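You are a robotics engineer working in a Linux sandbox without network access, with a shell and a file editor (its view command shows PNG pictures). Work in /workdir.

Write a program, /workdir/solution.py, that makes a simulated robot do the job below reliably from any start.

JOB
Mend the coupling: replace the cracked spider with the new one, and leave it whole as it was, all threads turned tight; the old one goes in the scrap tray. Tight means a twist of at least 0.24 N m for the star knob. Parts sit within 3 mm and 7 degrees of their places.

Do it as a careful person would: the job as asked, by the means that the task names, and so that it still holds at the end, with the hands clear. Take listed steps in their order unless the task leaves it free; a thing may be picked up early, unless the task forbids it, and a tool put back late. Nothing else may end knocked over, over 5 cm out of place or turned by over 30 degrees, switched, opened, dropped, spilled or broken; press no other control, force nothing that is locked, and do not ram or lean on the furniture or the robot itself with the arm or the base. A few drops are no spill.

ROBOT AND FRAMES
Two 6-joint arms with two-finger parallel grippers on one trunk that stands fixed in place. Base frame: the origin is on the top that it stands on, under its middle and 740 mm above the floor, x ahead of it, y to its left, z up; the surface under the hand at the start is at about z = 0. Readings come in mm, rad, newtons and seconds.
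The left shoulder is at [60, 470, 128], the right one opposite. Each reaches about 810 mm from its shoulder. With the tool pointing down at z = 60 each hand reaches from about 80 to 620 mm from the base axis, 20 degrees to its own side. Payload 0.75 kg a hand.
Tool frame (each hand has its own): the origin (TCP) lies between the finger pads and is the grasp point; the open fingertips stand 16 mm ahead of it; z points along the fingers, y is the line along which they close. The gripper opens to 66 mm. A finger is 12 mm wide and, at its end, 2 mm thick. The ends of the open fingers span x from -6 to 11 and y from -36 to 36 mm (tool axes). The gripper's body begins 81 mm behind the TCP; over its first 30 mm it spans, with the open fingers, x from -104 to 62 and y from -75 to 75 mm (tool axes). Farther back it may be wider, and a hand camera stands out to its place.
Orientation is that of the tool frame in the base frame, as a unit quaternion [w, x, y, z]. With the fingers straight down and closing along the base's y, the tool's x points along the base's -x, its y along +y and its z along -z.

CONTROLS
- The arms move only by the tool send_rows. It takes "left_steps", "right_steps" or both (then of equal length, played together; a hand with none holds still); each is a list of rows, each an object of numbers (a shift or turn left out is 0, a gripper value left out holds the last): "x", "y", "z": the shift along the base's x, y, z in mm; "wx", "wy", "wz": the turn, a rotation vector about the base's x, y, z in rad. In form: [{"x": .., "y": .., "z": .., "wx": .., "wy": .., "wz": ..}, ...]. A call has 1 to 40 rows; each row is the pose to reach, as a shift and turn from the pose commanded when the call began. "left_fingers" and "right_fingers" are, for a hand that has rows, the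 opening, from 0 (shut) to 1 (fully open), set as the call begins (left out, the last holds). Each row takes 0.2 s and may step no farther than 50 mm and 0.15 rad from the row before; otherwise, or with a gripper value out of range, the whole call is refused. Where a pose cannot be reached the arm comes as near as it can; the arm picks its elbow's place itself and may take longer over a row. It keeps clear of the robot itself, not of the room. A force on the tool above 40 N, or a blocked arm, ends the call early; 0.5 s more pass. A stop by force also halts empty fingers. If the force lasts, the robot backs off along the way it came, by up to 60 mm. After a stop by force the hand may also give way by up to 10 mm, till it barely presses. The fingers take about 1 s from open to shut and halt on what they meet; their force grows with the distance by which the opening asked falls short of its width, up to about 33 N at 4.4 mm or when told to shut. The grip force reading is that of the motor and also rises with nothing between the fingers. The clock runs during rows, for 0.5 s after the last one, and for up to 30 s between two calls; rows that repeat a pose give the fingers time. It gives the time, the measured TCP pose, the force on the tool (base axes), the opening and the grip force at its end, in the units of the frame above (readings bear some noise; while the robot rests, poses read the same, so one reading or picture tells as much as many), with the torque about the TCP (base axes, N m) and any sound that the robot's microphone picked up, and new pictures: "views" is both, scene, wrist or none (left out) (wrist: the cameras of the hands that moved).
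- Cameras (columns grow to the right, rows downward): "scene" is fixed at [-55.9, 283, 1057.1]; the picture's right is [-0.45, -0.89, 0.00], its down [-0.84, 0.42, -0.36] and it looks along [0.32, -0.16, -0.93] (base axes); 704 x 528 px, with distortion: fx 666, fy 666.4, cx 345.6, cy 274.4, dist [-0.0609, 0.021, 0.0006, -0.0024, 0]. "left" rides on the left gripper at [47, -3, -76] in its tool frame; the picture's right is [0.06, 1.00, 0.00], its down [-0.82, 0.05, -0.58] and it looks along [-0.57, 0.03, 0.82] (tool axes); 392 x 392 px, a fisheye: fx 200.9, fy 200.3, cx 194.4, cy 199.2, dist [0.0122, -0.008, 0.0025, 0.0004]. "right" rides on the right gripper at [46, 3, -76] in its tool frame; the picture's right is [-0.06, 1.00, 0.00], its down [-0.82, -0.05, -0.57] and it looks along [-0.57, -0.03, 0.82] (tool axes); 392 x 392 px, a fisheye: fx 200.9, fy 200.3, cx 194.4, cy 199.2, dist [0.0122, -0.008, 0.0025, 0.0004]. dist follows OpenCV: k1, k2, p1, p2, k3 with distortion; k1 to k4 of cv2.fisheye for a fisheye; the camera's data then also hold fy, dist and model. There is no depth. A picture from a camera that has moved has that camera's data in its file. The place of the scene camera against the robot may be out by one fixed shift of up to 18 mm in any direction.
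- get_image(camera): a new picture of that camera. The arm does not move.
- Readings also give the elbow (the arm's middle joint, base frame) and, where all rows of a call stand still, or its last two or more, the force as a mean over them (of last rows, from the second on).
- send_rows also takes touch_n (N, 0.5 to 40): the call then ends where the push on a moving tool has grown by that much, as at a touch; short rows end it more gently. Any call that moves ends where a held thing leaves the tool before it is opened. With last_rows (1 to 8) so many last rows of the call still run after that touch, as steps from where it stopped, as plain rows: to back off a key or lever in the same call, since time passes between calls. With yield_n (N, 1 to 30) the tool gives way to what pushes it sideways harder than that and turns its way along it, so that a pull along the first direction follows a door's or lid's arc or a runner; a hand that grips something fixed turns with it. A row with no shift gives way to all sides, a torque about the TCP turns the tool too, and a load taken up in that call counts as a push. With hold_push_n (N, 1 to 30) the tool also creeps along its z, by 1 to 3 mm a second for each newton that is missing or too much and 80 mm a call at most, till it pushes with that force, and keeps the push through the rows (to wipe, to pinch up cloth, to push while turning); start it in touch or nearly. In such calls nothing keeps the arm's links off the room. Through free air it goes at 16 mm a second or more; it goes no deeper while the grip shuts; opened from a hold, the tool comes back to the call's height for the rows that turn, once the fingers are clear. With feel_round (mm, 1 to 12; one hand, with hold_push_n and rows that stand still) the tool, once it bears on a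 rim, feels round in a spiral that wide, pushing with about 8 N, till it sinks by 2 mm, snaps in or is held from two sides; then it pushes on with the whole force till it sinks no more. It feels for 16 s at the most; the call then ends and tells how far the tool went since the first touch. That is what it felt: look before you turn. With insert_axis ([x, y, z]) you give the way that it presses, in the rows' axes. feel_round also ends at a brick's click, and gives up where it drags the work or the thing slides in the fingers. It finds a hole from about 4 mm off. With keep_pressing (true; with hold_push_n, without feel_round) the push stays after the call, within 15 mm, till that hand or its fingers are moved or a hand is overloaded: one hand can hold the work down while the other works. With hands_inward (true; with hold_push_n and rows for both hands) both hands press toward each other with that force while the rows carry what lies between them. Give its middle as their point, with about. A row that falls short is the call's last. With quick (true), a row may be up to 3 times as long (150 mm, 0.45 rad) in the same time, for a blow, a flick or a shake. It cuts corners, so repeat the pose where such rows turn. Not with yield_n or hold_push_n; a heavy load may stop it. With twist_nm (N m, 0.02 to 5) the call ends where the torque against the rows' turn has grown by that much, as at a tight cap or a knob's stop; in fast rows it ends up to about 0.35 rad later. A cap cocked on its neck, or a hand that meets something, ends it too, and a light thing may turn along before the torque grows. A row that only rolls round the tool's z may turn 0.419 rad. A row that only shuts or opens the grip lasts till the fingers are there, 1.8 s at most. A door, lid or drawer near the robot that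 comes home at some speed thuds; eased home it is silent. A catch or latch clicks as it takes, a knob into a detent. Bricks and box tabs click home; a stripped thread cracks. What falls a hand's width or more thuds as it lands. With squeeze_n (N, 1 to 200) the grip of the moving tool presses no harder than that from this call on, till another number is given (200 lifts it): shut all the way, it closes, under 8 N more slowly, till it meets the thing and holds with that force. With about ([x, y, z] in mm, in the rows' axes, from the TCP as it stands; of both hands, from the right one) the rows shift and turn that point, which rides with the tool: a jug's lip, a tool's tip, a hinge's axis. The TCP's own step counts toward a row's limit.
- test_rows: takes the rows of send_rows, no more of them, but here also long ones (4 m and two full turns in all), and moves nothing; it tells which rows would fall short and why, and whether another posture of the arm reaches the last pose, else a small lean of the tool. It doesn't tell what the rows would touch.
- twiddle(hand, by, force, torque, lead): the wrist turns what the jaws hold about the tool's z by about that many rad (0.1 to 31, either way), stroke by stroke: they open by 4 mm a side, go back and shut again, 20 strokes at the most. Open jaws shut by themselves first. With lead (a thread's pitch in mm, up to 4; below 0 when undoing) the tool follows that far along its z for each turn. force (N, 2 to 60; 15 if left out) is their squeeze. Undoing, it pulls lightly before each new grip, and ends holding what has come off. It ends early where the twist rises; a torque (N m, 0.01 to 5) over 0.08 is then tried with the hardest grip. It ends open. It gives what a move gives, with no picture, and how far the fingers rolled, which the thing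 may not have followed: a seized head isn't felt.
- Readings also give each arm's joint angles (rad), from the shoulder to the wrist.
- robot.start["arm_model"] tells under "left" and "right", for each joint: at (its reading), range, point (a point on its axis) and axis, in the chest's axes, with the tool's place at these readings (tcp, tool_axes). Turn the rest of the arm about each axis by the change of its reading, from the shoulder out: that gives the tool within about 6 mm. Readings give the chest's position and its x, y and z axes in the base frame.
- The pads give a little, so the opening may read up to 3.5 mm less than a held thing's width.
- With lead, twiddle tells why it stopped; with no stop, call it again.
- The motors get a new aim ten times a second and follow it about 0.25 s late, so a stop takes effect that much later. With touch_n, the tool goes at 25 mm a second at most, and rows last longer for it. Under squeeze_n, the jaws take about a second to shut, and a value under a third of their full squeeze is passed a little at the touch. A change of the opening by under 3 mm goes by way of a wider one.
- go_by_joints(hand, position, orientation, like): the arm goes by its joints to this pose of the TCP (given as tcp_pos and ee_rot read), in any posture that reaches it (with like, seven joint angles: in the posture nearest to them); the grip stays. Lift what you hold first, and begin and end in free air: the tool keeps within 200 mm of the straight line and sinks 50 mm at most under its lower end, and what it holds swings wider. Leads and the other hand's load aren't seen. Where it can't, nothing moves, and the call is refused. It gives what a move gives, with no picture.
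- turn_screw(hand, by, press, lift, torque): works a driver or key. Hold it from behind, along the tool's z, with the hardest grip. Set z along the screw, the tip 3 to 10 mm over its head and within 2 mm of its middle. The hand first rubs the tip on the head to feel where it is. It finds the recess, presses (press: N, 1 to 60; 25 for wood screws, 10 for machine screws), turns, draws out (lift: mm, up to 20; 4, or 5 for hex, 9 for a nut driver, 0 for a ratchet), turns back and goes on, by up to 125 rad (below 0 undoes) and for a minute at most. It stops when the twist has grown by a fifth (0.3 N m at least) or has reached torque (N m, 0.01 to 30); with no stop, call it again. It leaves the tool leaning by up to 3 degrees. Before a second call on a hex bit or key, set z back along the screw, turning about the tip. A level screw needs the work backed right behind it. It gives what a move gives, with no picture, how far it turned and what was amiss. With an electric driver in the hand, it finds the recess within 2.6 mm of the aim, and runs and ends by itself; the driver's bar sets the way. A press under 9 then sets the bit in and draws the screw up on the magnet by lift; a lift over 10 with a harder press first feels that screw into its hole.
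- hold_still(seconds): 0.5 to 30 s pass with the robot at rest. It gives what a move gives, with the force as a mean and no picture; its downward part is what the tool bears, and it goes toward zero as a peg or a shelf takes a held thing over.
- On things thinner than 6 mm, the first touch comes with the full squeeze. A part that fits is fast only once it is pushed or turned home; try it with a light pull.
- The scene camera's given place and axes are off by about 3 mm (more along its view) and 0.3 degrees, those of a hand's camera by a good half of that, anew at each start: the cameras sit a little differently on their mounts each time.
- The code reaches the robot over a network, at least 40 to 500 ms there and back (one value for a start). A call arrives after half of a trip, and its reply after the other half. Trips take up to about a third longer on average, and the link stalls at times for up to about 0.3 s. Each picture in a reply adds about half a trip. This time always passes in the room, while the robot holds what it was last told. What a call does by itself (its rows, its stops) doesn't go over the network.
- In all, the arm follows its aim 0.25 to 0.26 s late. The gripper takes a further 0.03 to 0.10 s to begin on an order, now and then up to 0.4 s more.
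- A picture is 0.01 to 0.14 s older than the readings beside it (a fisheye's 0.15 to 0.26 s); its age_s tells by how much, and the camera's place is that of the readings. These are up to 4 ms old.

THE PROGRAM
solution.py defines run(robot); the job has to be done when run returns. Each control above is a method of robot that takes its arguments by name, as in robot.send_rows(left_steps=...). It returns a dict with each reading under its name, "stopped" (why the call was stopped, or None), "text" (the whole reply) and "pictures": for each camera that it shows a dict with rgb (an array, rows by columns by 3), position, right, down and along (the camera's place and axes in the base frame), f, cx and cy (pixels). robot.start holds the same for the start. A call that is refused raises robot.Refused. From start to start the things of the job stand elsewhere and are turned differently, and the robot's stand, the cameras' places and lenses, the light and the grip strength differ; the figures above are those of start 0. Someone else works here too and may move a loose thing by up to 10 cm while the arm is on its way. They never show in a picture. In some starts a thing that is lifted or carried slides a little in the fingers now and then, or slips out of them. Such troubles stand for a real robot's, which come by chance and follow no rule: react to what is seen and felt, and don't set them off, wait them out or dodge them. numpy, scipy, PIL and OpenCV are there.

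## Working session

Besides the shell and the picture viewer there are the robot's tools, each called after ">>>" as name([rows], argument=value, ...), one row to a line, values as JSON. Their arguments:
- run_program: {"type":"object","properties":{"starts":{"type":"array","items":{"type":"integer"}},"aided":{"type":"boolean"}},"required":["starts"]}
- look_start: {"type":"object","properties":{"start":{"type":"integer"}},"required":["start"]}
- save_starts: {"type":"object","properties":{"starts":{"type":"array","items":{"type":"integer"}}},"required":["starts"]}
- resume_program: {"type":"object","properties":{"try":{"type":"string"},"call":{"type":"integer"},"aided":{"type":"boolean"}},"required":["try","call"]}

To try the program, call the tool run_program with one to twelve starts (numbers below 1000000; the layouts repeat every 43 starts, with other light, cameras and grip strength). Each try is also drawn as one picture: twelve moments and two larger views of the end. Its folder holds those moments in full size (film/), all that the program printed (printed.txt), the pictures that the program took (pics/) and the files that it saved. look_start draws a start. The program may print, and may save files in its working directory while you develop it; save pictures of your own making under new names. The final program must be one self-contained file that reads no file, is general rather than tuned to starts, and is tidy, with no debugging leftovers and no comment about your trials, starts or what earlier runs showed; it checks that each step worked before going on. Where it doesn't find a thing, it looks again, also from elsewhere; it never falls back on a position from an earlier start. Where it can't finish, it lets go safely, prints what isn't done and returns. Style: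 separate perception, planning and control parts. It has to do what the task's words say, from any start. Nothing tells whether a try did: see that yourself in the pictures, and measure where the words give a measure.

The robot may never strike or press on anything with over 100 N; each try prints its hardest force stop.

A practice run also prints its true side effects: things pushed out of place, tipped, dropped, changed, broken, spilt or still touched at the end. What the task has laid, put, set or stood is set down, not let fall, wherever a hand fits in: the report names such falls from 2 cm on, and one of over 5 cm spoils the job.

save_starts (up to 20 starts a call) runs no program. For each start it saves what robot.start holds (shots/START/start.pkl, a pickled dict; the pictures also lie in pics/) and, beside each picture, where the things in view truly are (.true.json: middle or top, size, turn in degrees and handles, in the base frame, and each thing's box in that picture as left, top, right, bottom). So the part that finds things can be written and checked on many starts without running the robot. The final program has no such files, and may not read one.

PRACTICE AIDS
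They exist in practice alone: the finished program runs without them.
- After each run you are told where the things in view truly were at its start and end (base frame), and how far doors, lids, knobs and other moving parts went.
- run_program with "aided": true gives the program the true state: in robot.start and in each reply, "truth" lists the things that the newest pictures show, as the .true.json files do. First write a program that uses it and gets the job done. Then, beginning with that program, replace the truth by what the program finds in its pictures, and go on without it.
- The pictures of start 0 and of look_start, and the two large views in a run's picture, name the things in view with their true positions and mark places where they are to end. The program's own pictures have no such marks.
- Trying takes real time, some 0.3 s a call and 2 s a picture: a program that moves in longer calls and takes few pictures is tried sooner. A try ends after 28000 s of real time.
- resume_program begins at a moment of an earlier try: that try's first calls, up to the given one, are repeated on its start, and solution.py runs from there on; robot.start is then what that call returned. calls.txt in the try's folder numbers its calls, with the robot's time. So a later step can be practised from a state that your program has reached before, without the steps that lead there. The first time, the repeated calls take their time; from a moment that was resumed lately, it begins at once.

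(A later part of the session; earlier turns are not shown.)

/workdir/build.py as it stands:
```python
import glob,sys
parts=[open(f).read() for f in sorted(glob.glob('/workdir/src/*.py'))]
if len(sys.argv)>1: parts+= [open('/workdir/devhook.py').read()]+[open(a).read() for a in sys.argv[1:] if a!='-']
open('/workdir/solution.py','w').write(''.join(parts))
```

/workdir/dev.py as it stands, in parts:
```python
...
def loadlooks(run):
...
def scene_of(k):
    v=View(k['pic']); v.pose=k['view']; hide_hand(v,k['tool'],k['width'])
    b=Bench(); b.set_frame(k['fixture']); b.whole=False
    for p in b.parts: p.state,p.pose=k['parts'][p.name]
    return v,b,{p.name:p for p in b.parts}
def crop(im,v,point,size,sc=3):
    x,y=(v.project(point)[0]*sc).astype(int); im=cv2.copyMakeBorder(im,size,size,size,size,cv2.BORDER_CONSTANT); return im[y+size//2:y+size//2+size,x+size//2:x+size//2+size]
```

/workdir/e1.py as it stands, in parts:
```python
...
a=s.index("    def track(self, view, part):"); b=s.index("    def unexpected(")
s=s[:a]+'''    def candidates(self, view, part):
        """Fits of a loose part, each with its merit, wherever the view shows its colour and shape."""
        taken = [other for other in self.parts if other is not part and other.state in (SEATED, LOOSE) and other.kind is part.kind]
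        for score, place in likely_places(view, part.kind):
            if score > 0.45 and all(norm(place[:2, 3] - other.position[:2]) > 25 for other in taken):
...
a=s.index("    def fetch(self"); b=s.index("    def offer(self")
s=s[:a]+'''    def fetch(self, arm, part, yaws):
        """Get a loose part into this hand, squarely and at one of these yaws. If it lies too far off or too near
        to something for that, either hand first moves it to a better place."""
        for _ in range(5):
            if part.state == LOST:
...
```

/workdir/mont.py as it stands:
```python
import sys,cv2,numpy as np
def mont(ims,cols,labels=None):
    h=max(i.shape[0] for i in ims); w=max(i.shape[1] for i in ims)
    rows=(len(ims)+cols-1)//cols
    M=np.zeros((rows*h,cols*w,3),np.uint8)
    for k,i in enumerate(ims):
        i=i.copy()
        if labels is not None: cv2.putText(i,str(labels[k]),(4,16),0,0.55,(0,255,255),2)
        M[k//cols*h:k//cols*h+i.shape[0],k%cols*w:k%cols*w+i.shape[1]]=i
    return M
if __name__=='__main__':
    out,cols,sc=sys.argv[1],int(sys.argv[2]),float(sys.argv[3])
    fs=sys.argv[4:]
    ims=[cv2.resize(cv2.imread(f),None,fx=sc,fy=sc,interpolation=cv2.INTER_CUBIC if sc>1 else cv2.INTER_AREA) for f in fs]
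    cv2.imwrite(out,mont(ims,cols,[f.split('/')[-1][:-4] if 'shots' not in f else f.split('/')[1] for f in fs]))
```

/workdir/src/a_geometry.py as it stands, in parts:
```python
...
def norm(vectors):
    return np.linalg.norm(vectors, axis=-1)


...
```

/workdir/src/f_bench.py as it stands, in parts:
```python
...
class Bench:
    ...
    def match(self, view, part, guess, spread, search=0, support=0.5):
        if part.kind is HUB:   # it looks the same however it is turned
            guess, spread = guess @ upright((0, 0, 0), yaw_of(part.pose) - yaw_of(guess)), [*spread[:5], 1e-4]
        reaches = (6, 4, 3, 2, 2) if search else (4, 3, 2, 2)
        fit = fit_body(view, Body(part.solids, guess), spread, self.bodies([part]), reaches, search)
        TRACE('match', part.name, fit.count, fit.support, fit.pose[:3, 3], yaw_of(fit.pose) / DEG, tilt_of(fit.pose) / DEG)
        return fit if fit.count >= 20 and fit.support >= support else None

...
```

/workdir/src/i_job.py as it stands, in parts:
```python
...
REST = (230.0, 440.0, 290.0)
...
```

>>> run_program(starts=[0,2,4,5,6,7,8,9,10,41,42,3], aided=true)

```text
start 0: the program ran to its end; ended at 541 s after 249 calls; force stops 0; side effects: none; picture: runs/018_start0/film.png
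truly, at the start (base frame, mm): new spider middle [340.0, 231.0, 8.0], turned 11.0 degrees; upper hub middle [245.0, 50.0, 114.0], turned -90.0 degrees; bearing bridge middle [245.0, 50.0, 131.0], turned -90.0 degrees; star knob middle [245.0, 125.0, 148.0], turned -90.0 degrees; star knob middle [245.0, -25.0, 148.0], turned -90.0 degrees; cracked spider middle [245.0, 50.0, 83.0], turned -90.0 degrees; scrap tray top [345.0, -200.0, 4.0], turned -94.0 degrees; scrap tray middle [345.0, -200.0, 15.0], turned -94.0 degrees; leaflet middle [525.0, 298.0, 133.0], turned -93.0 degrees; inner plate middle [305.0, -400.0, 16.0], turned -89.0 degrees; inner plate middle [365.0, -400.0, 16.0], turned -92.0 degrees; plate rest middle [365.0, -400.0, 7.0], turned -90.0 degrees
truly, at the end (base frame, mm): new spider middle [43.0, 174.0, 8.0], turned 83.0 degrees; upper hub middle [69.0, 272.0, 26.0], turned 0.0 degrees; bearing bridge middle [218.0, 225.0, 14.0], turned -87.0 degrees; star knob middle [108.0, 234.0, 11.0], turned 75.0 degrees; star knob middle [273.0, -222.0, 16.0], turned -137.0 degrees; cracked spider middle [285.0, 331.0, 8.0], turned -5.0 degrees; scrap tray top [345.0, -200.0, 4.0], turned -94.0 degrees; pin link middle [210.0, -505.0, 23.0], turned -93.0 degrees; inner plate middle [305.0, -400.0, 16.0], turned -89.0 degrees; inner plate middle [365.0, -400.0, 16.0], turned -92.0 degrees; plate rest middle [365.0, -400.0, 7.0], turned -90.0 degrees; pin link middle [210.0, -635.0, 23.0], turned -86.0 degrees; inner plate middle [425.0, -400.0, 16.0], turned -89.0 degrees; bush link middle [415.0, -520.0, 14.0], turned -88.0 degrees; scrap tray middle [345.0, -200.0, 15.0], turned -94.0 degrees; bush link middle [419.0, -650.0, 14.0], turned -94.0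 degrees
The coupling is mended.

start 2: the program ran to its end; ended at 494 s after 232 calls; force stops 0; side effects: worn spider was dropped, not set down; picture: runs/018_start2/film.png
truly, at the start (base frame, mm): new spider middle [221.0, 182.0, 8.0], turned 168.0 degrees; upper hub middle [245.0, -50.0, 114.0], turned -90.0 degrees; bearing bridge middle [245.0, -50.0, 131.0], turned -90.0 degrees; star knob middle [245.0, 25.0, 148.0], turned -90.0 degrees; star knob middle [245.0, -125.0, 148.0], turned -90.0 degrees; cracked spider middle [245.0, -50.0, 83.0], turned -90.0 degrees; scrap tray top [223.0, -220.0, 4.0], turned 14.0 degrees; scrap tray middle [223.0, -220.0, 15.0], turned 14.0 degrees; leaflet middle [489.0, 229.0, 133.0], turned -84.0 degrees; inner plate middle [305.0, -500.0, 16.0], turned -89.0 degrees; inner plate middle [365.0, -500.0, 16.0], turned -92.0 degrees; plate rest middle [365.0, -500.0, 7.0], turned -90.0 degrees; inner plate middle [425.0, -500.0, 16.0], turned -89.0 degrees
truly, at the end (base frame, mm): new spider middle [126.0, 188.0, 8.0], turned 176.0 degrees; upper hub middle [87.0, -238.0, 22.0], turned 86.0 degrees; bearing bridge middle [420.0, -172.0, 6.0], turned -119.0 degrees; star knob middle [20.0, 193.0, 11.0], turned 47.0 degrees; star knob middle [364.0, -128.0, 11.0], turned -41.0 degrees; cracked spider middle [352.0, -242.0, 16.0], turned 93.0 degrees; scrap tray top [223.0, -220.0, 4.0], turned 14.0 degrees; inner plate middle [305.0, -500.0, 16.0], turned -89.0 degrees; inner plate middle [365.0, -500.0, 16.0], turned -92.0 degrees; plate rest middle [365.0, -500.0, 7.0], turned -90.0 degrees; pin link middle [210.0, -605.0, 23.0], turned -93.0 degrees; leaflet middle [489.0, 229.0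, 133.0], turned -84.0 degrees; inner plate middle [425.0, -500.0, 16.0], turned -89.0 degrees; scrap tray middle [223.0, -220.0, 15.0], turned 14.0 degrees; bush link middle [415.0, -620.0, 14.0], turned -88.0 degrees; pin link middle [210.0, -735.0, 23.0], turned -86.0 degrees
The coupling is mended.

start 4: the program ran to its end; ended at 515 s after 238 calls; force stops 0; side effects: none; picture: runs/018_start4/film.png
truly, at the start (base frame, mm): new spider middle [420.0, 54.0, 8.0], turned 158.0 degrees; upper hub middle [295.0, 100.0, 114.0], turned -90.0 degrees; bearing bridge middle [295.0, 100.0, 131.0], turned -90.0 degrees; star knob middle [295.0, 175.0, 148.0], turned -90.0 degrees; star knob middle [295.0, 25.0, 148.0], turned -90.0 degrees; cracked spider middle [295.0, 100.0, 83.0], turned -90.0 degrees; scrap tray top [395.0, -150.0, 4.0], turned -94.0 degrees; pin link middle [260.0, -455.0, 23.0], turned -93.0 degrees; inner plate middle [355.0, -350.0, 16.0], turned -89.0 degrees; pin link middle [260.0, -585.0, 23.0], turned -86.0 degrees; inner plate middle [415.0, -350.0, 16.0], turned -92.0 degrees; bush link middle [465.0, -470.0, 14.0], turned -88.0 degrees; plate rest middle [415.0, -350.0, 7.0], turned -90.0 degrees; inner plate middle [475.0, -350.0, 16.0], turned -89.0 degrees; bush link middle [469.0, -600.0, 14.0], turned -94.0 degrees; pin cap middle [260.0, -705.0, 8.0], turned 90.0 degrees
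truly, at the end (base frame, mm): new spider middle [92.0, 174.0, 8.0], turned 36.0 degrees; upper hub middle [155.0, 260.0, 37.0], turned -92.0 degrees; bearing bridge middle [307.0, 292.0, 6.0], turned -7.0 degrees; star knob middle [184.0, 74.0, 13.0], turned 163.0 degrees; star knob middle [189.0, 141.0, 11.0], turned -20.0 degrees; cracked spider middle [389.0, 141.0, 28.0], turned -90.0 degrees; scrap tray top [395.0, -150.0, 4.0], turned -94.0 degrees; pin link middle [260.0, -455.0, 23.0], turned -93.0 degrees; inner plate middle [355.0, -350.0, 16.0], turned -89.0 degrees; pin link middle [260.0, -585.0, 23.0], turned -86.0 degrees; inner plate middle [415.0, -350.0, 16.0], turned -92.0 degrees; plate rest middle [415.0, -350.0, 7.0], turned -90.0 degrees; bush link middle [465.0, -470.0, 14.0], turned -88.0 degrees; inner plate middle [475.0, -350.0, 16.0], turned -89.0 degrees; pin cap middle [260.0, -705.0, 8.0], turned 90.0 degrees; bush link middle [469.0, -600.0, 14.0], turned -94.0 degrees
The coupling is mended.

start 5: the program ran to its end; ended at 552 s after 247 calls; force stops 0; side effects: worn spider was dropped, not set down; picture: runs/018_start5/film.png
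truly, at the start (base frame, mm): new spider middle [186.0, 90.0, 8.0], turned -154.0 degrees; upper hub middle [295.0, 100.0, 114.0], turned -90.0 degrees; bearing bridge middle [295.0, 100.0, 131.0], turned -90.0 degrees; star knob middle [295.0, 175.0, 148.0], turned -90.0 degrees; star knob middle [295.0, 25.0, 148.0], turned -90.0 degrees; cracked spider middle [295.0, 100.0, 83.0], turned -90.0 degrees; scrap tray top [395.0, -150.0, 4.0], turned -94.0 degrees; pin link middle [260.0, -455.0, 23.0], turned -93.0 degrees; inner plate middle [355.0, -350.0, 16.0], turned -89.0 degrees; pin link middle [260.0, -585.0, 23.0], turned -86.0 degrees; leaflet middle [527.0, 304.0, 133.0], turned -109.0 degrees; inner plate middle [415.0, -350.0, 16.0], turned -92.0 degrees; bush link middle [465.0, -470.0, 14.0], turned -88.0 degrees; plate rest middle [415.0, -350.0, 7.0], turned -90.0 degrees; inner plate middle [475.0, -350.0, 16.0], turned -89.0 degrees; bush link middle [469.0, -600.0, 14.0], turned -94.0 degrees
truly, at the end (base frame, mm): new spider middle [246.0, 340.0, 8.0], turned -69.0 degrees; upper hub middle [198.0, 207.0, 26.0], turned -21.0 degrees; bearing bridge middle [79.0, 204.0, 6.0], turned -93.0 degrees; star knob middle [170.0, 374.0, 16.0], turned 85.0 degrees; star knob middle [169.0, 198.0, 11.0], turned -83.0 degrees; cracked spider middle [279.0, 281.0, 8.0], turned -34.0 degrees; leaflet middle [527.0, 304.0, 133.0], turned -109.0 degrees; pin link middle [260.0, -455.0, 23.0], turned -93.0 degrees; inner plate middle [355.0, -350.0, 16.0], turned -89.0 degrees; pin link middle [260.0, -585.0, 23.0], turned -86.0 degrees; inner plate middle [415.0, -350.0, 16.0], turned -92.0 degrees; plate rest middle [415.0, -350.0, 7.0], turned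 -90.0 degrees; bush link middle [465.0, -470.0, 14.0], turned -88.0 degrees; inner plate middle [475.0, -350.0, 16.0], turned -89.0 degrees; pin cap middle [260.0, -705.0, 8.0], turned 90.0 degrees; bush link middle [469.0, -600.0, 14.0], turned -94.0 degrees
The coupling is mended.

start 6: the program ran to its end; ended at 544 s after 253 calls; force stops 0; side effects: worn spider was dropped, not set down; picture: runs/018_start6/film.png
truly, at the start (base frame, mm): new spider middle [317.0, -29.0, 8.0], turned -47.0 degrees; upper hub middle [195.0, -50.0, 114.0], turned -90.0 degrees; bearing bridge middle [195.0, -50.0, 131.0], turned -90.0 degrees; star knob middle [195.0, 25.0, 148.0], turned -90.0 degrees; star knob middle [195.0, -125.0, 148.0], turned -90.0 degrees; cracked spider middle [195.0, -50.0, 83.0], turned -90.0 degrees; scrap tray top [295.0, -300.0, 4.0], turned -94.0 degrees; scrap tray middle [295.0, -300.0, 15.0], turned -94.0 degrees; leaflet middle [510.0, 23.0, 133.0], turned -90.0 degrees; inner plate middle [255.0, -500.0, 16.0], turned -89.0 degrees; inner plate middle [315.0, -500.0, 16.0], turned -92.0 degrees; plate rest middle [315.0, -500.0, 7.0], turned -90.0 degrees; inner plate middle [375.0, -500.0, 16.0], turned -89.0 degrees
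truly, at the end (base frame, mm): new spider middle [196.0, -253.0, 8.0], turned -100.0 degrees; upper hub middle [435.0, -292.0, 37.0], turned -172.0 degrees; bearing bridge middle [68.0, -174.0, 6.0], turned -94.0 degrees; star knob middle [213.0, 121.0, 16.0], turned -129.0 degrees; star knob middle [134.0, -222.0, 11.0], turned -95.0 degrees; cracked spider middle [323.0, -145.0, 8.0], turned -90.0 degrees; scrap tray top [295.0, -300.0, 4.0], turned -94.0 degrees; scrap tray middle [295.0, -300.0, 15.0], turned -94.0 degrees; inner plate middle [255.0, -500.0, 16.0], turned -89.0 degrees; inner plate middle [315.0, -500.0, 16.0], turned -92.0 degrees; plate rest middle [315.0, -500.0, 7.0], turned -90.0 degrees; inner plate middle [375.0, -500.0, 16.0], turned -89.0 degrees; pin link middle [160.0, -605.0, 23.0], turned -93.0 degrees; bush link middle [365.0, -620.0, 14.0], turned -88.0 degrees; leaflet middle [510.0, 23.0, 133.0], turned -90.0 degrees
The coupling is mended.

start 7: the program ran to its end; ended at 496 s after 229 calls; force stops 0; side effects: worn spider was dropped, not set down; picture: runs/018_start7/film.png
truly, at the start (base frame, mm): new spider middle [207.0, -3.0, 8.0], turned 108.0 degrees; upper hub middle [295.0, -50.0, 114.0], turned -90.0 degrees; bearing bridge middle [295.0, -50.0, 131.0], turned -90.0 degrees; star knob middle [295.0, 25.0, 148.0], turned -90.0 degrees; star knob middle [295.0, -125.0, 148.0], turned -90.0 degrees; cracked spider middle [295.0, -50.0, 83.0], turned -90.0 degrees; scrap tray top [395.0, -300.0, 4.0], turned -94.0 degrees; scrap tray middle [395.0, -300.0, 15.0], turned -94.0 degrees; leaflet middle [552.0, 223.0, 133.0], turned -96.0 degrees; inner plate middle [355.0, -500.0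, 16.0], turned -89.0 degrees; inner plate middle [415.0, -500.0, 16.0], turned -92.0 degrees; plate rest middle [415.0, -500.0, 7.0], turned -90.0 degrees
truly, at the end (base frame, mm): new spider middle [349.0, -196.0, 8.0], turned -61.0 degrees; upper hub middle [290.0, -277.0, 22.0], turned -136.0 degrees; bearing bridge middle [163.0, -169.0, 6.0], turned -95.0 degrees; star knob middle [235.0, 148.0, 13.0], turned 47.0 degrees; star knob middle [409.0, -155.0, 13.0], turned -58.0 degrees; cracked spider middle [69.0, -137.0, 8.0], turned 104.0 degrees; scrap tray top [395.0, -301.0, 4.0], turned -94.0 degrees; scrap tray middle [395.0, -301.0, 15.0], turned -94.0 degrees; inner plate middle [355.0, -500.0, 16.0], turned -89.0 degrees; inner plate middle [415.0, -500.0, 16.0], turned -92.0 degrees; plate rest middle [415.0, -500.0, 7.0], turned -90.0 degrees; inner plate middle [475.0, -500.0, 16.0], turned -89.0 degrees; leaflet middle [552.0, 223.0, 133.0], turned -96.0 degrees; bush link middle [465.0, -620.0, 14.0], turned -88.0 degrees
The coupling is mended.

start 8: the program ran to its end; ended at 516 s after 233 calls; force stops 0; side effects: worn spider was dropped, not set down; picture: runs/018_start8/film.png
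truly, at the start (base frame, mm): new spider middle [252.0, 289.0, 8.0], turned -92.0 degrees; upper hub middle [245.0, 50.0, 114.0], turned -90.0 degrees; bearing bridge middle [245.0, 50.0, 131.0], turned -90.0 degrees; star knob middle [245.0, 125.0, 148.0], turned -90.0 degrees; star knob middle [245.0, -25.0, 148.0], turned -90.0 degrees; cracked spider middle [245.0, 50.0, 83.0], turned -90.0 degrees; scrap tray top [345.0, -200.0, 4.0], turned -94.0 degrees; leaflet middle [531.0, 246.0, 133.0], turned -87.0 degrees; scrap tray middle [345.0, -200.0, 15.0], turned -94.0 degrees
truly, at the end (base frame, mm): new spider middle [316.0, 233.0, 8.0], turned 83.0 degrees; upper hub middle [296.0, 383.0, 37.0], turned -14.0 degrees; bearing bridge middle [83.0, 179.0, 6.0], turned -112.0 degrees; star knob middle [121.0, 184.0, 13.0], turned 41.0 degrees; star knob middle [60.0, -195.0, 13.0], turned 140.0 degrees; cracked spider middle [226.0, 231.0, 8.0], turned 144.0 degrees; scrap tray top [345.0, -200.0, 4.0], turned -94.0 degrees; leaflet middle [531.0, 246.0, 133.0], turned -87.0 degrees; inner plate middle [305.0, -400.0, 16.0], turned -89.0 degrees; pin link middle [210.0, -505.0, 23.0], turned -93.0 degrees; inner plate middle [365.0, -400.0, 16.0], turned -92.0 degrees; plate rest middle [365.0, -400.0, 7.0], turned -90.0 degrees; inner plate middle [425.0, -400.0, 16.0], turned -89.0 degrees; pin link middle [210.0, -635.0, 23.0], turned -86.0 degrees; bush link middle [415.0, -520.0, 14.0], turned -88.0 degrees; scrap tray middle [345.0, -200.0, 15.0], turned -94.0 degrees
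The coupling is mended.

start 9: the program ran to its end; ended at 560 s after 256 calls; force stops 0; side effects: none; picture: runs/018_start9/film.png
truly, at the start (base frame, mm): new spider middle [286.0, 268.0, 8.0], turned -23.0 degrees; upper hub middle [295.0, 0.0, 114.0], turned -90.0 degrees; bearing bridge middle [295.0, 0.0, 131.0], turned -90.0 degrees; star knob middle [295.0, 75.0, 148.0], turned -90.0 degrees; star knob middle [295.0, -75.0, 148.0], turned -90.0 degrees; cracked spider middle [295.0, 0.0, 83.0], turned -90.0 degrees; scrap tray top [395.0, -250.0, 4.0], turned -94.0 degrees; scrap tray middle [395.0, -250.0, 15.0], turned -94.0 degrees; leaflet middle [543.0, 129.0, 133.0], turned -98.0 degrees; inner plate middle [355.0, -450.0, 16.0], turned -89.0 degrees
truly, at the end (base frame, mm): new spider middle [183.0, 255.0, 8.0], turned -52.0 degrees; upper hub middle [277.0, -128.0, 26.0], turned -22.0 degrees; bearing bridge middle [116.0, -168.0, 6.0], turned -94.0 degrees; star knob middle [168.0, 134.0, 13.0], turned -70.0 degrees; star knob middle [208.0, -147.0, 11.0], turned -44.0 degrees; cracked spider middle [230.0, -236.0, 8.0], turned 158.0 degrees; scrap tray top [395.0, -250.0, 4.0], turned -94.0 degrees; inner plate middle [355.0, -450.0, 16.0], turned -89.0 degrees; pin link middle [260.0, -555.0, 23.0], turned -93.0 degrees; inner plate middle [415.0, -450.0, 16.0], turned -92.0 degrees; plate rest middle [415.0, -450.0, 7.0], turned -90.0 degrees; inner plate middle [475.0, -450.0, 16.0], turned -89.0 degrees; leaflet middle [543.0, 129.0, 133.0], turned -98.0 degrees; scrap tray middle [395.0, -250.0, 15.0], turned -94.0 degrees; pin link middle [260.0, -685.0, 23.0], turned -86.0 degrees; bush link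 middle [465.0, -570.0, 14.0], turned -88.0 degrees
The coupling is mended.

start 10: the program ran to its end; ended at 607 s after 247 calls; force stops 0; side effects: star knob on the floor; worn spider was dropped, not set down; picture: runs/018_start10/film.png
truly, at the start (base frame, mm): new spider middle [337.0, 252.0, 8.0], turned -142.0 degrees; upper hub middle [245.0, -50.0, 114.0], turned -90.0 degrees; bearing bridge middle [245.0, -50.0, 131.0], turned -90.0 degrees; star knob middle [245.0, 25.0, 148.0], turned -90.0 degrees; star knob middle [245.0, -125.0, 148.0], turned -90.0 degrees; cracked spider middle [245.0, -50.0, 83.0], turned -90.0 degrees; scrap tray top [345.0, -300.0, 4.0], turned -94.0 degrees; scrap tray middle [345.0, -300.0, 15.0], turned -94.0 degrees; leaflet middle [525.0, 181.0, 133.0], turned -91.0 degrees; inner plate middle [305.0, -500.0, 16.0], turned -89.0 degrees; inner plate middle [365.0, -500.0, 16.0], turned -92.0 degrees; plate rest middle [365.0, -500.0, 7.0], turned -90.0 degrees; inner plate middle [425.0, -500.0, 16.0], turned -89.0 degrees
truly, at the end (base frame, mm): new spider middle [229.0, 196.0, 8.0], turned 95.0 degrees; upper hub middle [374.0, -116.0, 37.0], turned 150.0 degrees; bearing bridge middle [109.0, -189.0, 6.0], turned -91.0 degrees; star knob middle [354.0, -214.0, 11.0], turned 110.0 degrees; cracked spider middle [198.0, -188.0, 8.0], turned -155.0 degrees; scrap tray top [345.0, -300.0, 4.0], turned -94.0 degrees; leaflet middle [525.0, 181.0, 133.0], turned -91.0 degrees; inner plate middle [305.0, -500.0, 16.0], turned -89.0 degrees; inner plate middle [365.0, -500.0, 16.0], turned -92.0 degrees; plate rest middle [365.0, -500.0, 7.0], turned -90.0 degrees; pin link middle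 [210.0, -605.0, 23.0], turned -93.0 degrees; scrap tray middle [345.0, -300.0, 15.0], turned -94.0 degrees; inner plate middle [425.0, -500.0, 16.0], turned -89.0 degrees; bush link middle [415.0, -620.0, 14.0], turned -88.0 degrees; pin link middle [210.0, -735.0, 23.0], turned -86.0 degrees
The coupling is mended.

start 41: the program ran to its end; ended at 613 s after 266 calls; force stops 0; side effects: none; picture: runs/018_start41/film.png
truly, at the start (base frame, mm): new spider middle [74.0, 204.0, 8.0], turned 79.0 degrees; upper hub middle [245.0, 50.0, 114.0], turned -90.0 degrees; bearing bridge middle [245.0, 50.0, 131.0], turned -90.0 degrees; star knob middle [245.0, 125.0, 148.0], turned -90.0 degrees; star knob middle [245.0, -25.0, 148.0], turned -90.0 degrees; cracked spider middle [245.0, 50.0, 83.0], turned -90.0 degrees; scrap tray top [345.0, -200.0, 4.0], turned -94.0 degrees; leaflet middle [496.0, 130.0, 133.0], turned -102.0 degrees; inner plate middle [305.0, -400.0, 16.0], turned -89.0 degrees; inner plate middle [365.0, -400.0, 16.0], turned -92.0 degrees; pin link middle [210.0, -505.0, 23.0], turned -93.0 degrees; plate rest middle [365.0, -400.0, 7.0], turned -90.0 degrees; inner plate middle [425.0, -400.0, 16.0], turned -89.0 degrees; bush link middle [415.0, -520.0, 14.0], turned -88.0 degrees; pin link middle [210.0, -635.0, 23.0], turned -86.0 degrees; bush link middle [419.0, -650.0, 14.0], turned -94.0 degrees
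truly, at the end (base frame, mm): new spider middle [232.0, 364.0, 8.0], turned 121.0 degrees; upper hub middle [200.0, 186.0, 37.0], turned -72.0 degrees; bearing bridge middle [261.0, 226.0, 6.0], turned -9.0 degrees; star knob middle [170.0, 334.0, 13.0], turned 86.0 degrees; star knob middle [194.0, -120.0, 13.0], turned -2.0 degrees; cracked spider middle [257.0, 317.0, 8.0], turned -43.0 degrees; scrap tray top [345.0, -200.0, 4.0], turned -94.0 degrees; inner plate middle [305.0, -400.0, 16.0], turned -89.0 degrees; pin link middle [210.0, -505.0, 23.0], turned -93.0 degrees; inner plate middle [365.0, -400.0, 16.0], turned -92.0 degrees; plate rest middle [365.0, -400.0, 7.0], turned -90.0 degrees; inner plate middle [425.0, -400.0, 16.0], turned -89.0 degrees; pin link middle [210.0, -635.0, 23.0], turned -86.0 degrees; bush link middle [415.0, -520.0, 14.0], turned -88.0 degrees; leaflet middle [496.0, 130.0, 133.0], turned -102.0 degrees; scrap tray middle [345.0, -200.0, 15.0], turned -94.0 degrees
The coupling is mended.

start 42: the program ran to its end; ended at 643 s after 239 calls; force stops 0; side effects: none; picture: runs/018_start42/film.png
truly, at the start (base frame, mm): new spider middle [171.0, 210.0, 8.0], turned 20.0 degrees; upper hub middle [245.0, 50.0, 114.0], turned -90.0 degrees; bearing bridge middle [245.0, 50.0, 131.0], turned -90.0 degrees; star knob middle [245.0, 125.0, 148.0], turned -90.0 degrees; star knob middle [245.0, -25.0, 148.0], turned -90.0 degrees; cracked spider middle [245.0, 50.0, 83.0], turned -90.0 degrees; scrap tray top [345.0, -200.0, 4.0], turned -94.0 degrees; scrap tray middle [345.0, -200.0, 15.0], turned -94.0 degrees; leaflet middle [553.0, 261.0, 133.0], turned -83.0 degrees; inner plate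 middle [305.0, -400.0, 16.0], turned -89.0 degrees; inner plate middle [365.0, -400.0, 16.0], turned -92.0 degrees
truly, at the end (base frame, mm): new spider middle [404.0, 167.0, 8.0], turned -103.0 degrees; upper hub middle [315.0, 338.0, 22.0], turned -180.0 degrees; bearing bridge middle [62.0, 197.0, 6.0], turned -79.0 degrees; star knob middle [190.0, 350.0, 16.0], turned -14.0 degrees; star knob middle [208.0, -165.0, 16.0], turned -157.0 degrees; cracked spider middle [291.0, 221.0, 8.0], turned -33.0 degrees; scrap tray top [345.0, -200.0, 4.0], turned -94.0 degrees; leaflet middle [553.0, 261.0, 133.0], turned -83.0 degrees; inner plate middle [305.0, -400.0, 16.0], turned -89.0 degrees; pin link middle [210.0, -505.0, 23.0], turned -93.0 degrees; inner plate middle [365.0, -400.0, 16.0], turned -92.0 degrees; plate rest middle [365.0, -400.0, 7.0], turned -90.0 degrees; inner plate middle [425.0, -400.0, 16.0], turned -89.0 degrees; bush link middle [415.0, -520.0, 14.0], turned -88.0 degrees; pin link middle [210.0, -635.0, 23.0], turned -86.0 degrees; scrap tray middle [345.0, -200.0, 15.0], turned -94.0 degrees
The coupling is mended.

start 3: the program ran to its end; ended at 604 s after 228 calls; force stops 0; side effects: worn spider was dropped, not set down; picture: runs/018_start3/film.png
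truly, at the start (base frame, mm): new spider middle [359.0, 31.0, 8.0], turned 112.0 degrees; upper hub middle [245.0, -50.0, 114.0], turned -90.0 degrees; bearing bridge middle [245.0, -50.0, 131.0], turned -90.0 degrees; star knob middle [245.0, 25.0, 148.0], turned -90.0 degrees; star knob middle [245.0, -125.0, 148.0], turned -90.0 degrees; cracked spider middle [245.0, -50.0, 83.0], turned -90.0 degrees; scrap tray top [345.0, -300.0, 4.0], turned -94.0 degrees; scrap tray middle [345.0, -300.0, 15.0], turned -94.0 degrees; leaflet middle [554.0, 199.0, 133.0], turned -88.0 degrees; inner plate middle [305.0, -500.0, 16.0], turned -89.0 degrees; inner plate middle [365.0, -500.0, 16.0], turned -92.0 degrees; plate rest middle [365.0, -500.0, 7.0], turned -90.0 degrees; inner plate middle [425.0, -500.0, 16.0], turned -89.0 degrees
truly, at the end (base frame, mm): new spider middle [312.0, 142.0, 8.0], turned 121.0 degrees; upper hub middle [353.0, -206.0, 22.0], turned 48.0 degrees; bearing bridge middle [131.0, -152.0, 6.0], turned -83.0 degrees; star knob middle [226.0, 193.0, 11.0], turned 75.0 degrees; star knob middle [315.0, -183.0, 13.0], turned -2.0 degrees; cracked spider middle [361.0, -121.0, 8.0], turned -134.0 degrees; scrap tray top [343.0, -305.0, 4.0], turned -92.0 degrees; leaflet middle [554.0, 199.0, 133.0], turned -88.0 degrees; inner plate middle [305.0, -500.0, 16.0], turned -89.0 degrees; inner plate middle [365.0, -500.0, 16.0], turned -92.0 degrees; plate rest middle [365.0, -500.0, 7.0], turned -90.0 degrees; pin link middle [210.0, -605.0, 23.0], turned -93.0 degrees; scrap tray middle [343.0, -305.0, 15.0], turned -92.0 degrees; inner plate middle [425.0, -500.0, 16.0], turned -89.0 degrees; bush link middle [415.0, -620.0, 14.0],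 turned -88.0 degrees; pin link middle [210.0, -735.0, 23.0], turned -86.0 degrees
The coupling is mended.
```

```bash
cd /workdir && python3 build.py - ; grep -h REST runs/018*/trace.txt | cut -d' ' -f3- | sed 's/left //;s/right //' | sort | awk '{printf "%s | ", $0; if (NR%2==0) print ""}' | sed 's/\.0//g'; grep -h -E "MISHAP|FAILED" runs/018*/trace.txt | cut -c1-120
```

```text
bridge 110 [307, 292, 6] tilt 0 moved 3 | bridge 110 [62, 197, 6] tilt 0 moved 2 | 
bridge 113 [79, 204, 6] tilt 0 moved 0 | bridge 125 [83, 179, 6] tilt 0 moved 9 | 
bridge 140 [261, 226, 6] tilt 0 moved 9 | bridge 181 [131, -152, 6] tilt 0 moved 9 | 
bridge 181 [218, 225, 14] tilt 10 moved 23 | bridge 56 [116, -168, 6] tilt 0 moved 2 | 
bridge 68 [109, -189, 6] tilt 0 moved 8 | bridge 85 [420, -172, 6] tilt 0 moved 25 | 
bridge 93 [163, -169, 6] tilt 0 moved 2 | bridge 98 [68, -174, 6] tilt 0 moved 3 | 
cracked spider 117 [352, -242, 16] tilt 162 moved 66 | cracked spider 124 [69, -137, 8] tilt 180 moved 53 | 
cracked spider 137 [323, -145, 8] tilt 0 moved 5 | cracked spider 153 [389, 141, 28] tilt 90 moved 5 | 
cracked spider 159 [226, 231, 8] tilt 0 moved 83 | cracked spider 231 [279, 281, 8] tilt 0 moved 2 | 
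cracked spider 53 [291, 221, 8] tilt 0 moved 1 | cracked spider 67 [230, -236, 8] tilt 180 moved 71 | 
cracked spider 80 [361, -121, 8] tilt 0 moved 37 | cracked spider 85 [198, -188, 8] tilt 0 moved 11 | 
cracked spider 87 [285, 331, 8] tilt 0 moved 13 | cracked spider 98 [257, 317, 8] tilt 0 moved 28 | 
new spider 127 [92, 174, 8] tilt 180 moved 50 | new spider 128 [316, 233, 8] tilt 180 moved 6 | 
new spider 150 [404, 167, 8] tilt 180 moved 72 | new spider 51 [126, 188, 8] tilt 0 moved 10 | 
new spider 58 [43, 174, 8] tilt 0 moved 13 | new spider 66 [183, 255, 8] tilt 0 moved 7 | 
new spider 70 [232, 364, 8] tilt 0 moved 19 | new spider 82 [246, 340, 8] tilt 0 moved 6 | 
new spider 84 [196, -253, 8] tilt 0 moved 6 | new spider 88 [312, 142, 8] tilt 0 moved 1 | 
new spider 90 [349, -196, 8] tilt 180 moved 109 | new spider 93 [229, 196, 8] tilt 0 moved 12 | 
star knob 100 [189, 141, 11] tilt 0 moved 2 | star knob 100 [364, -128, 11] tilt 0 moved 0 | 
star knob 103 [354, -214, 11] tilt 180 moved 80 | star knob 107 [235, 148, 13] tilt 50 moved 13 | 
star knob 109 [213, 121, 16] tilt 90 moved 27 | star knob 114 [108, 234, 11] tilt 180 moved 59 | 
star knob 115 [419, -160, 13] tilt 50 moved 24 | star knob 116 [169, 197, 11] tilt 0 moved 55 | 
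star knob 118 [184, 74, 13] tilt 50 moved 110 | star knob 122 [168, 134, 13] tilt 50 moved 26 | 
star knob 135 [315, -183, 13] tilt 50 moved 98 | star knob 140 [170, 374, 16] tilt 90 moved 163 | 
star knob 145 [170, 334, 13] tilt 50 moved 126 | star knob 149 [213, -160, 13] tilt 50 moved 28 | 
star knob 163 [273, -222, 16] tilt 90 moved 117 | star knob 164 [-216, 52, -729] tilt 0 moved 415 | 
star knob 165 [194, -120, 13] tilt 50 moved 12 | star knob 171 [60, -195, 13] tilt 50 moved 146 | 
star knob 172 [20, 193, 11] tilt 0 moved 108 | star knob 74 [121, 185, 13] tilt 50 moved 9 | 
star knob 83 [190, 350, 16] tilt 90 moved 139 | star knob 84 [208, -165, 16] tilt 90 moved 32 | 
star knob 84 [226, 193, 11] tilt 180 moved 61 | star knob 92 [134, -222, 11] tilt 180 moved 69 | 
upper hub 123 [315, 338, 22] tilt 115 moved 159 | upper hub 139 [290, -277, 22] tilt 115 moved 117 | 
upper hub 143 [69, 272, 26] tilt 90 moved 105 | upper hub 144 [198, 207, 26] tilt 90 moved 95 | 
upper hub 149 [200, 186, 37] tilt 0 moved 12 | upper hub 150 [353, -206, 22] tilt 115 moved 99 | 
upper hub 289 [435, -292, 37] tilt 0 moved 3 | upper hub 46 [374, -116, 37] tilt 0 moved 13 | 
upper hub 56 [87, -238, 22] tilt 115 moved 74 | upper hub 62 [296, 383, 37] tilt 0 moved 6 | 
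upper hub 69 [155, 260, 37] tilt 0 moved 35 | upper hub 81 [277, -128, 26] tilt 90 moved 76 | 
[76] MISHAP the left arm was stopped: left hand out of reach, approached as far as the arm can
[187] MISHAP the upper hub is no longer in the fingers
```

```bash
cd /workdir
cat > t22.py <<'E'
from dev import *
import re
cases=[]
for d in sorted(glob.glob('runs/018*')):
    K=loadlooks(d[5:]); R=[(int(m[1]),m[2],eval(m[3]),int(m[4])) for m in (re.match(r'\[(\d+)\] REST (.*?) \d+ (\[.*\]) tilt (\d+)',l) for l in open(d+'/trace.txt')) if m]
    for call,name,c,tilt in R:
        if ('knob' in name or 'hub' in name) and c[2]>0:
            ks=[k for k in K if k['call']>=call][:4]; ks=[k for k in ks if k['held'] is None and k['call']<=call+9 and norm(k['tool'][:2,3]-c[:2])<(200 if k['call']==call else 70)]
            for k in ks: k['truth']=None
            cases.append(dict(run=d[5:],name=name,centre=np.array(c,float),tilt=tilt,looks=ks))
pickle.dump(cases,open('fallen.pkl','wb'))
ims=[]
for c in sorted(cases,key=lambda c:('hub' in c['name'],c['tilt'])):
    v,b,P=scene_of(c['looks'][-1]); im=crop(cv2.resize(v.rgb[...,::-1].astype(np.uint8),None,fx=2,fy=2,interpolation=cv2.INTER_CUBIC),v,c['centre'],180,2).copy()
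    cv2.putText(im,f"{c['tilt']} n{len(c['looks'])}",(2,14),0,0.5,(0,255,255),1); ims.append(im)
while len(ims)%7: ims.append(ims[0]*0)
cv2.imwrite('v/a.png',np.vstack([np.hstack(ims[i:i+7]) for i in range(0,len(ims),7)]))
E
python3 t22.py
```

```text
(no output)
```

View /workdir/v/a.png

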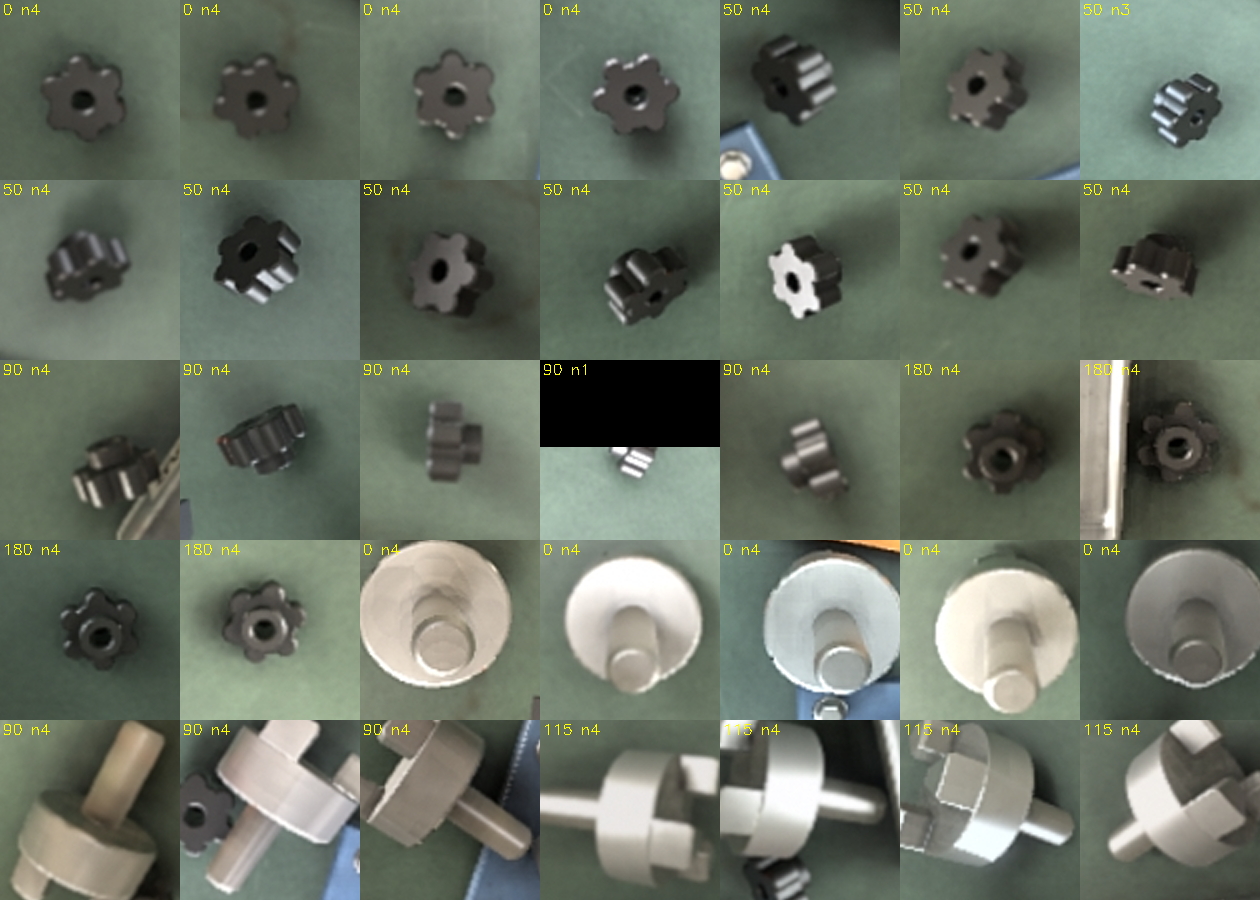

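```bash
cd /workdir; ls; wc -l src/*.py
```

```text
__pycache__
ba.py
bak
build.py
crop.py
dev.py
dev0.py
devhook.py
e1.py
e2.py
e3.py
e4.py
ed.py
exp1.py
exp2.py
exp3.py
exp4.py
exp5.py
exp6.py
exp7.py
exp_common.py
fallen.pkl
kin0.py
mont.py
old_f_arm.py
pics
poses009.pkl
poses009b.pkl
replay.py
runs
shots
slides.py
solution.py
src
start0
summ.py
t1.py
t10.py
t11.py
t12.py
t13.py
t14.py
t15.py
t16.py
t17.py
t18.py
t19.py
t2.py
t20.py
t21.py
t22.py
t3.py
t4.py
t5.py
t6.py
t7.py
t8.py
t9.py
tr.sh
v
  185 src/a_geometry.py
   74 src/b_parts.py
  214 src/c_edges.py
   62 src/d_hand.py
   61 src/e_find.py
  210 src/f_bench.py
  235 src/g_plan.py
  188 src/h_arm.py
  330 src/i_job.py
  234 src/j_steps.py
 1793 total
```

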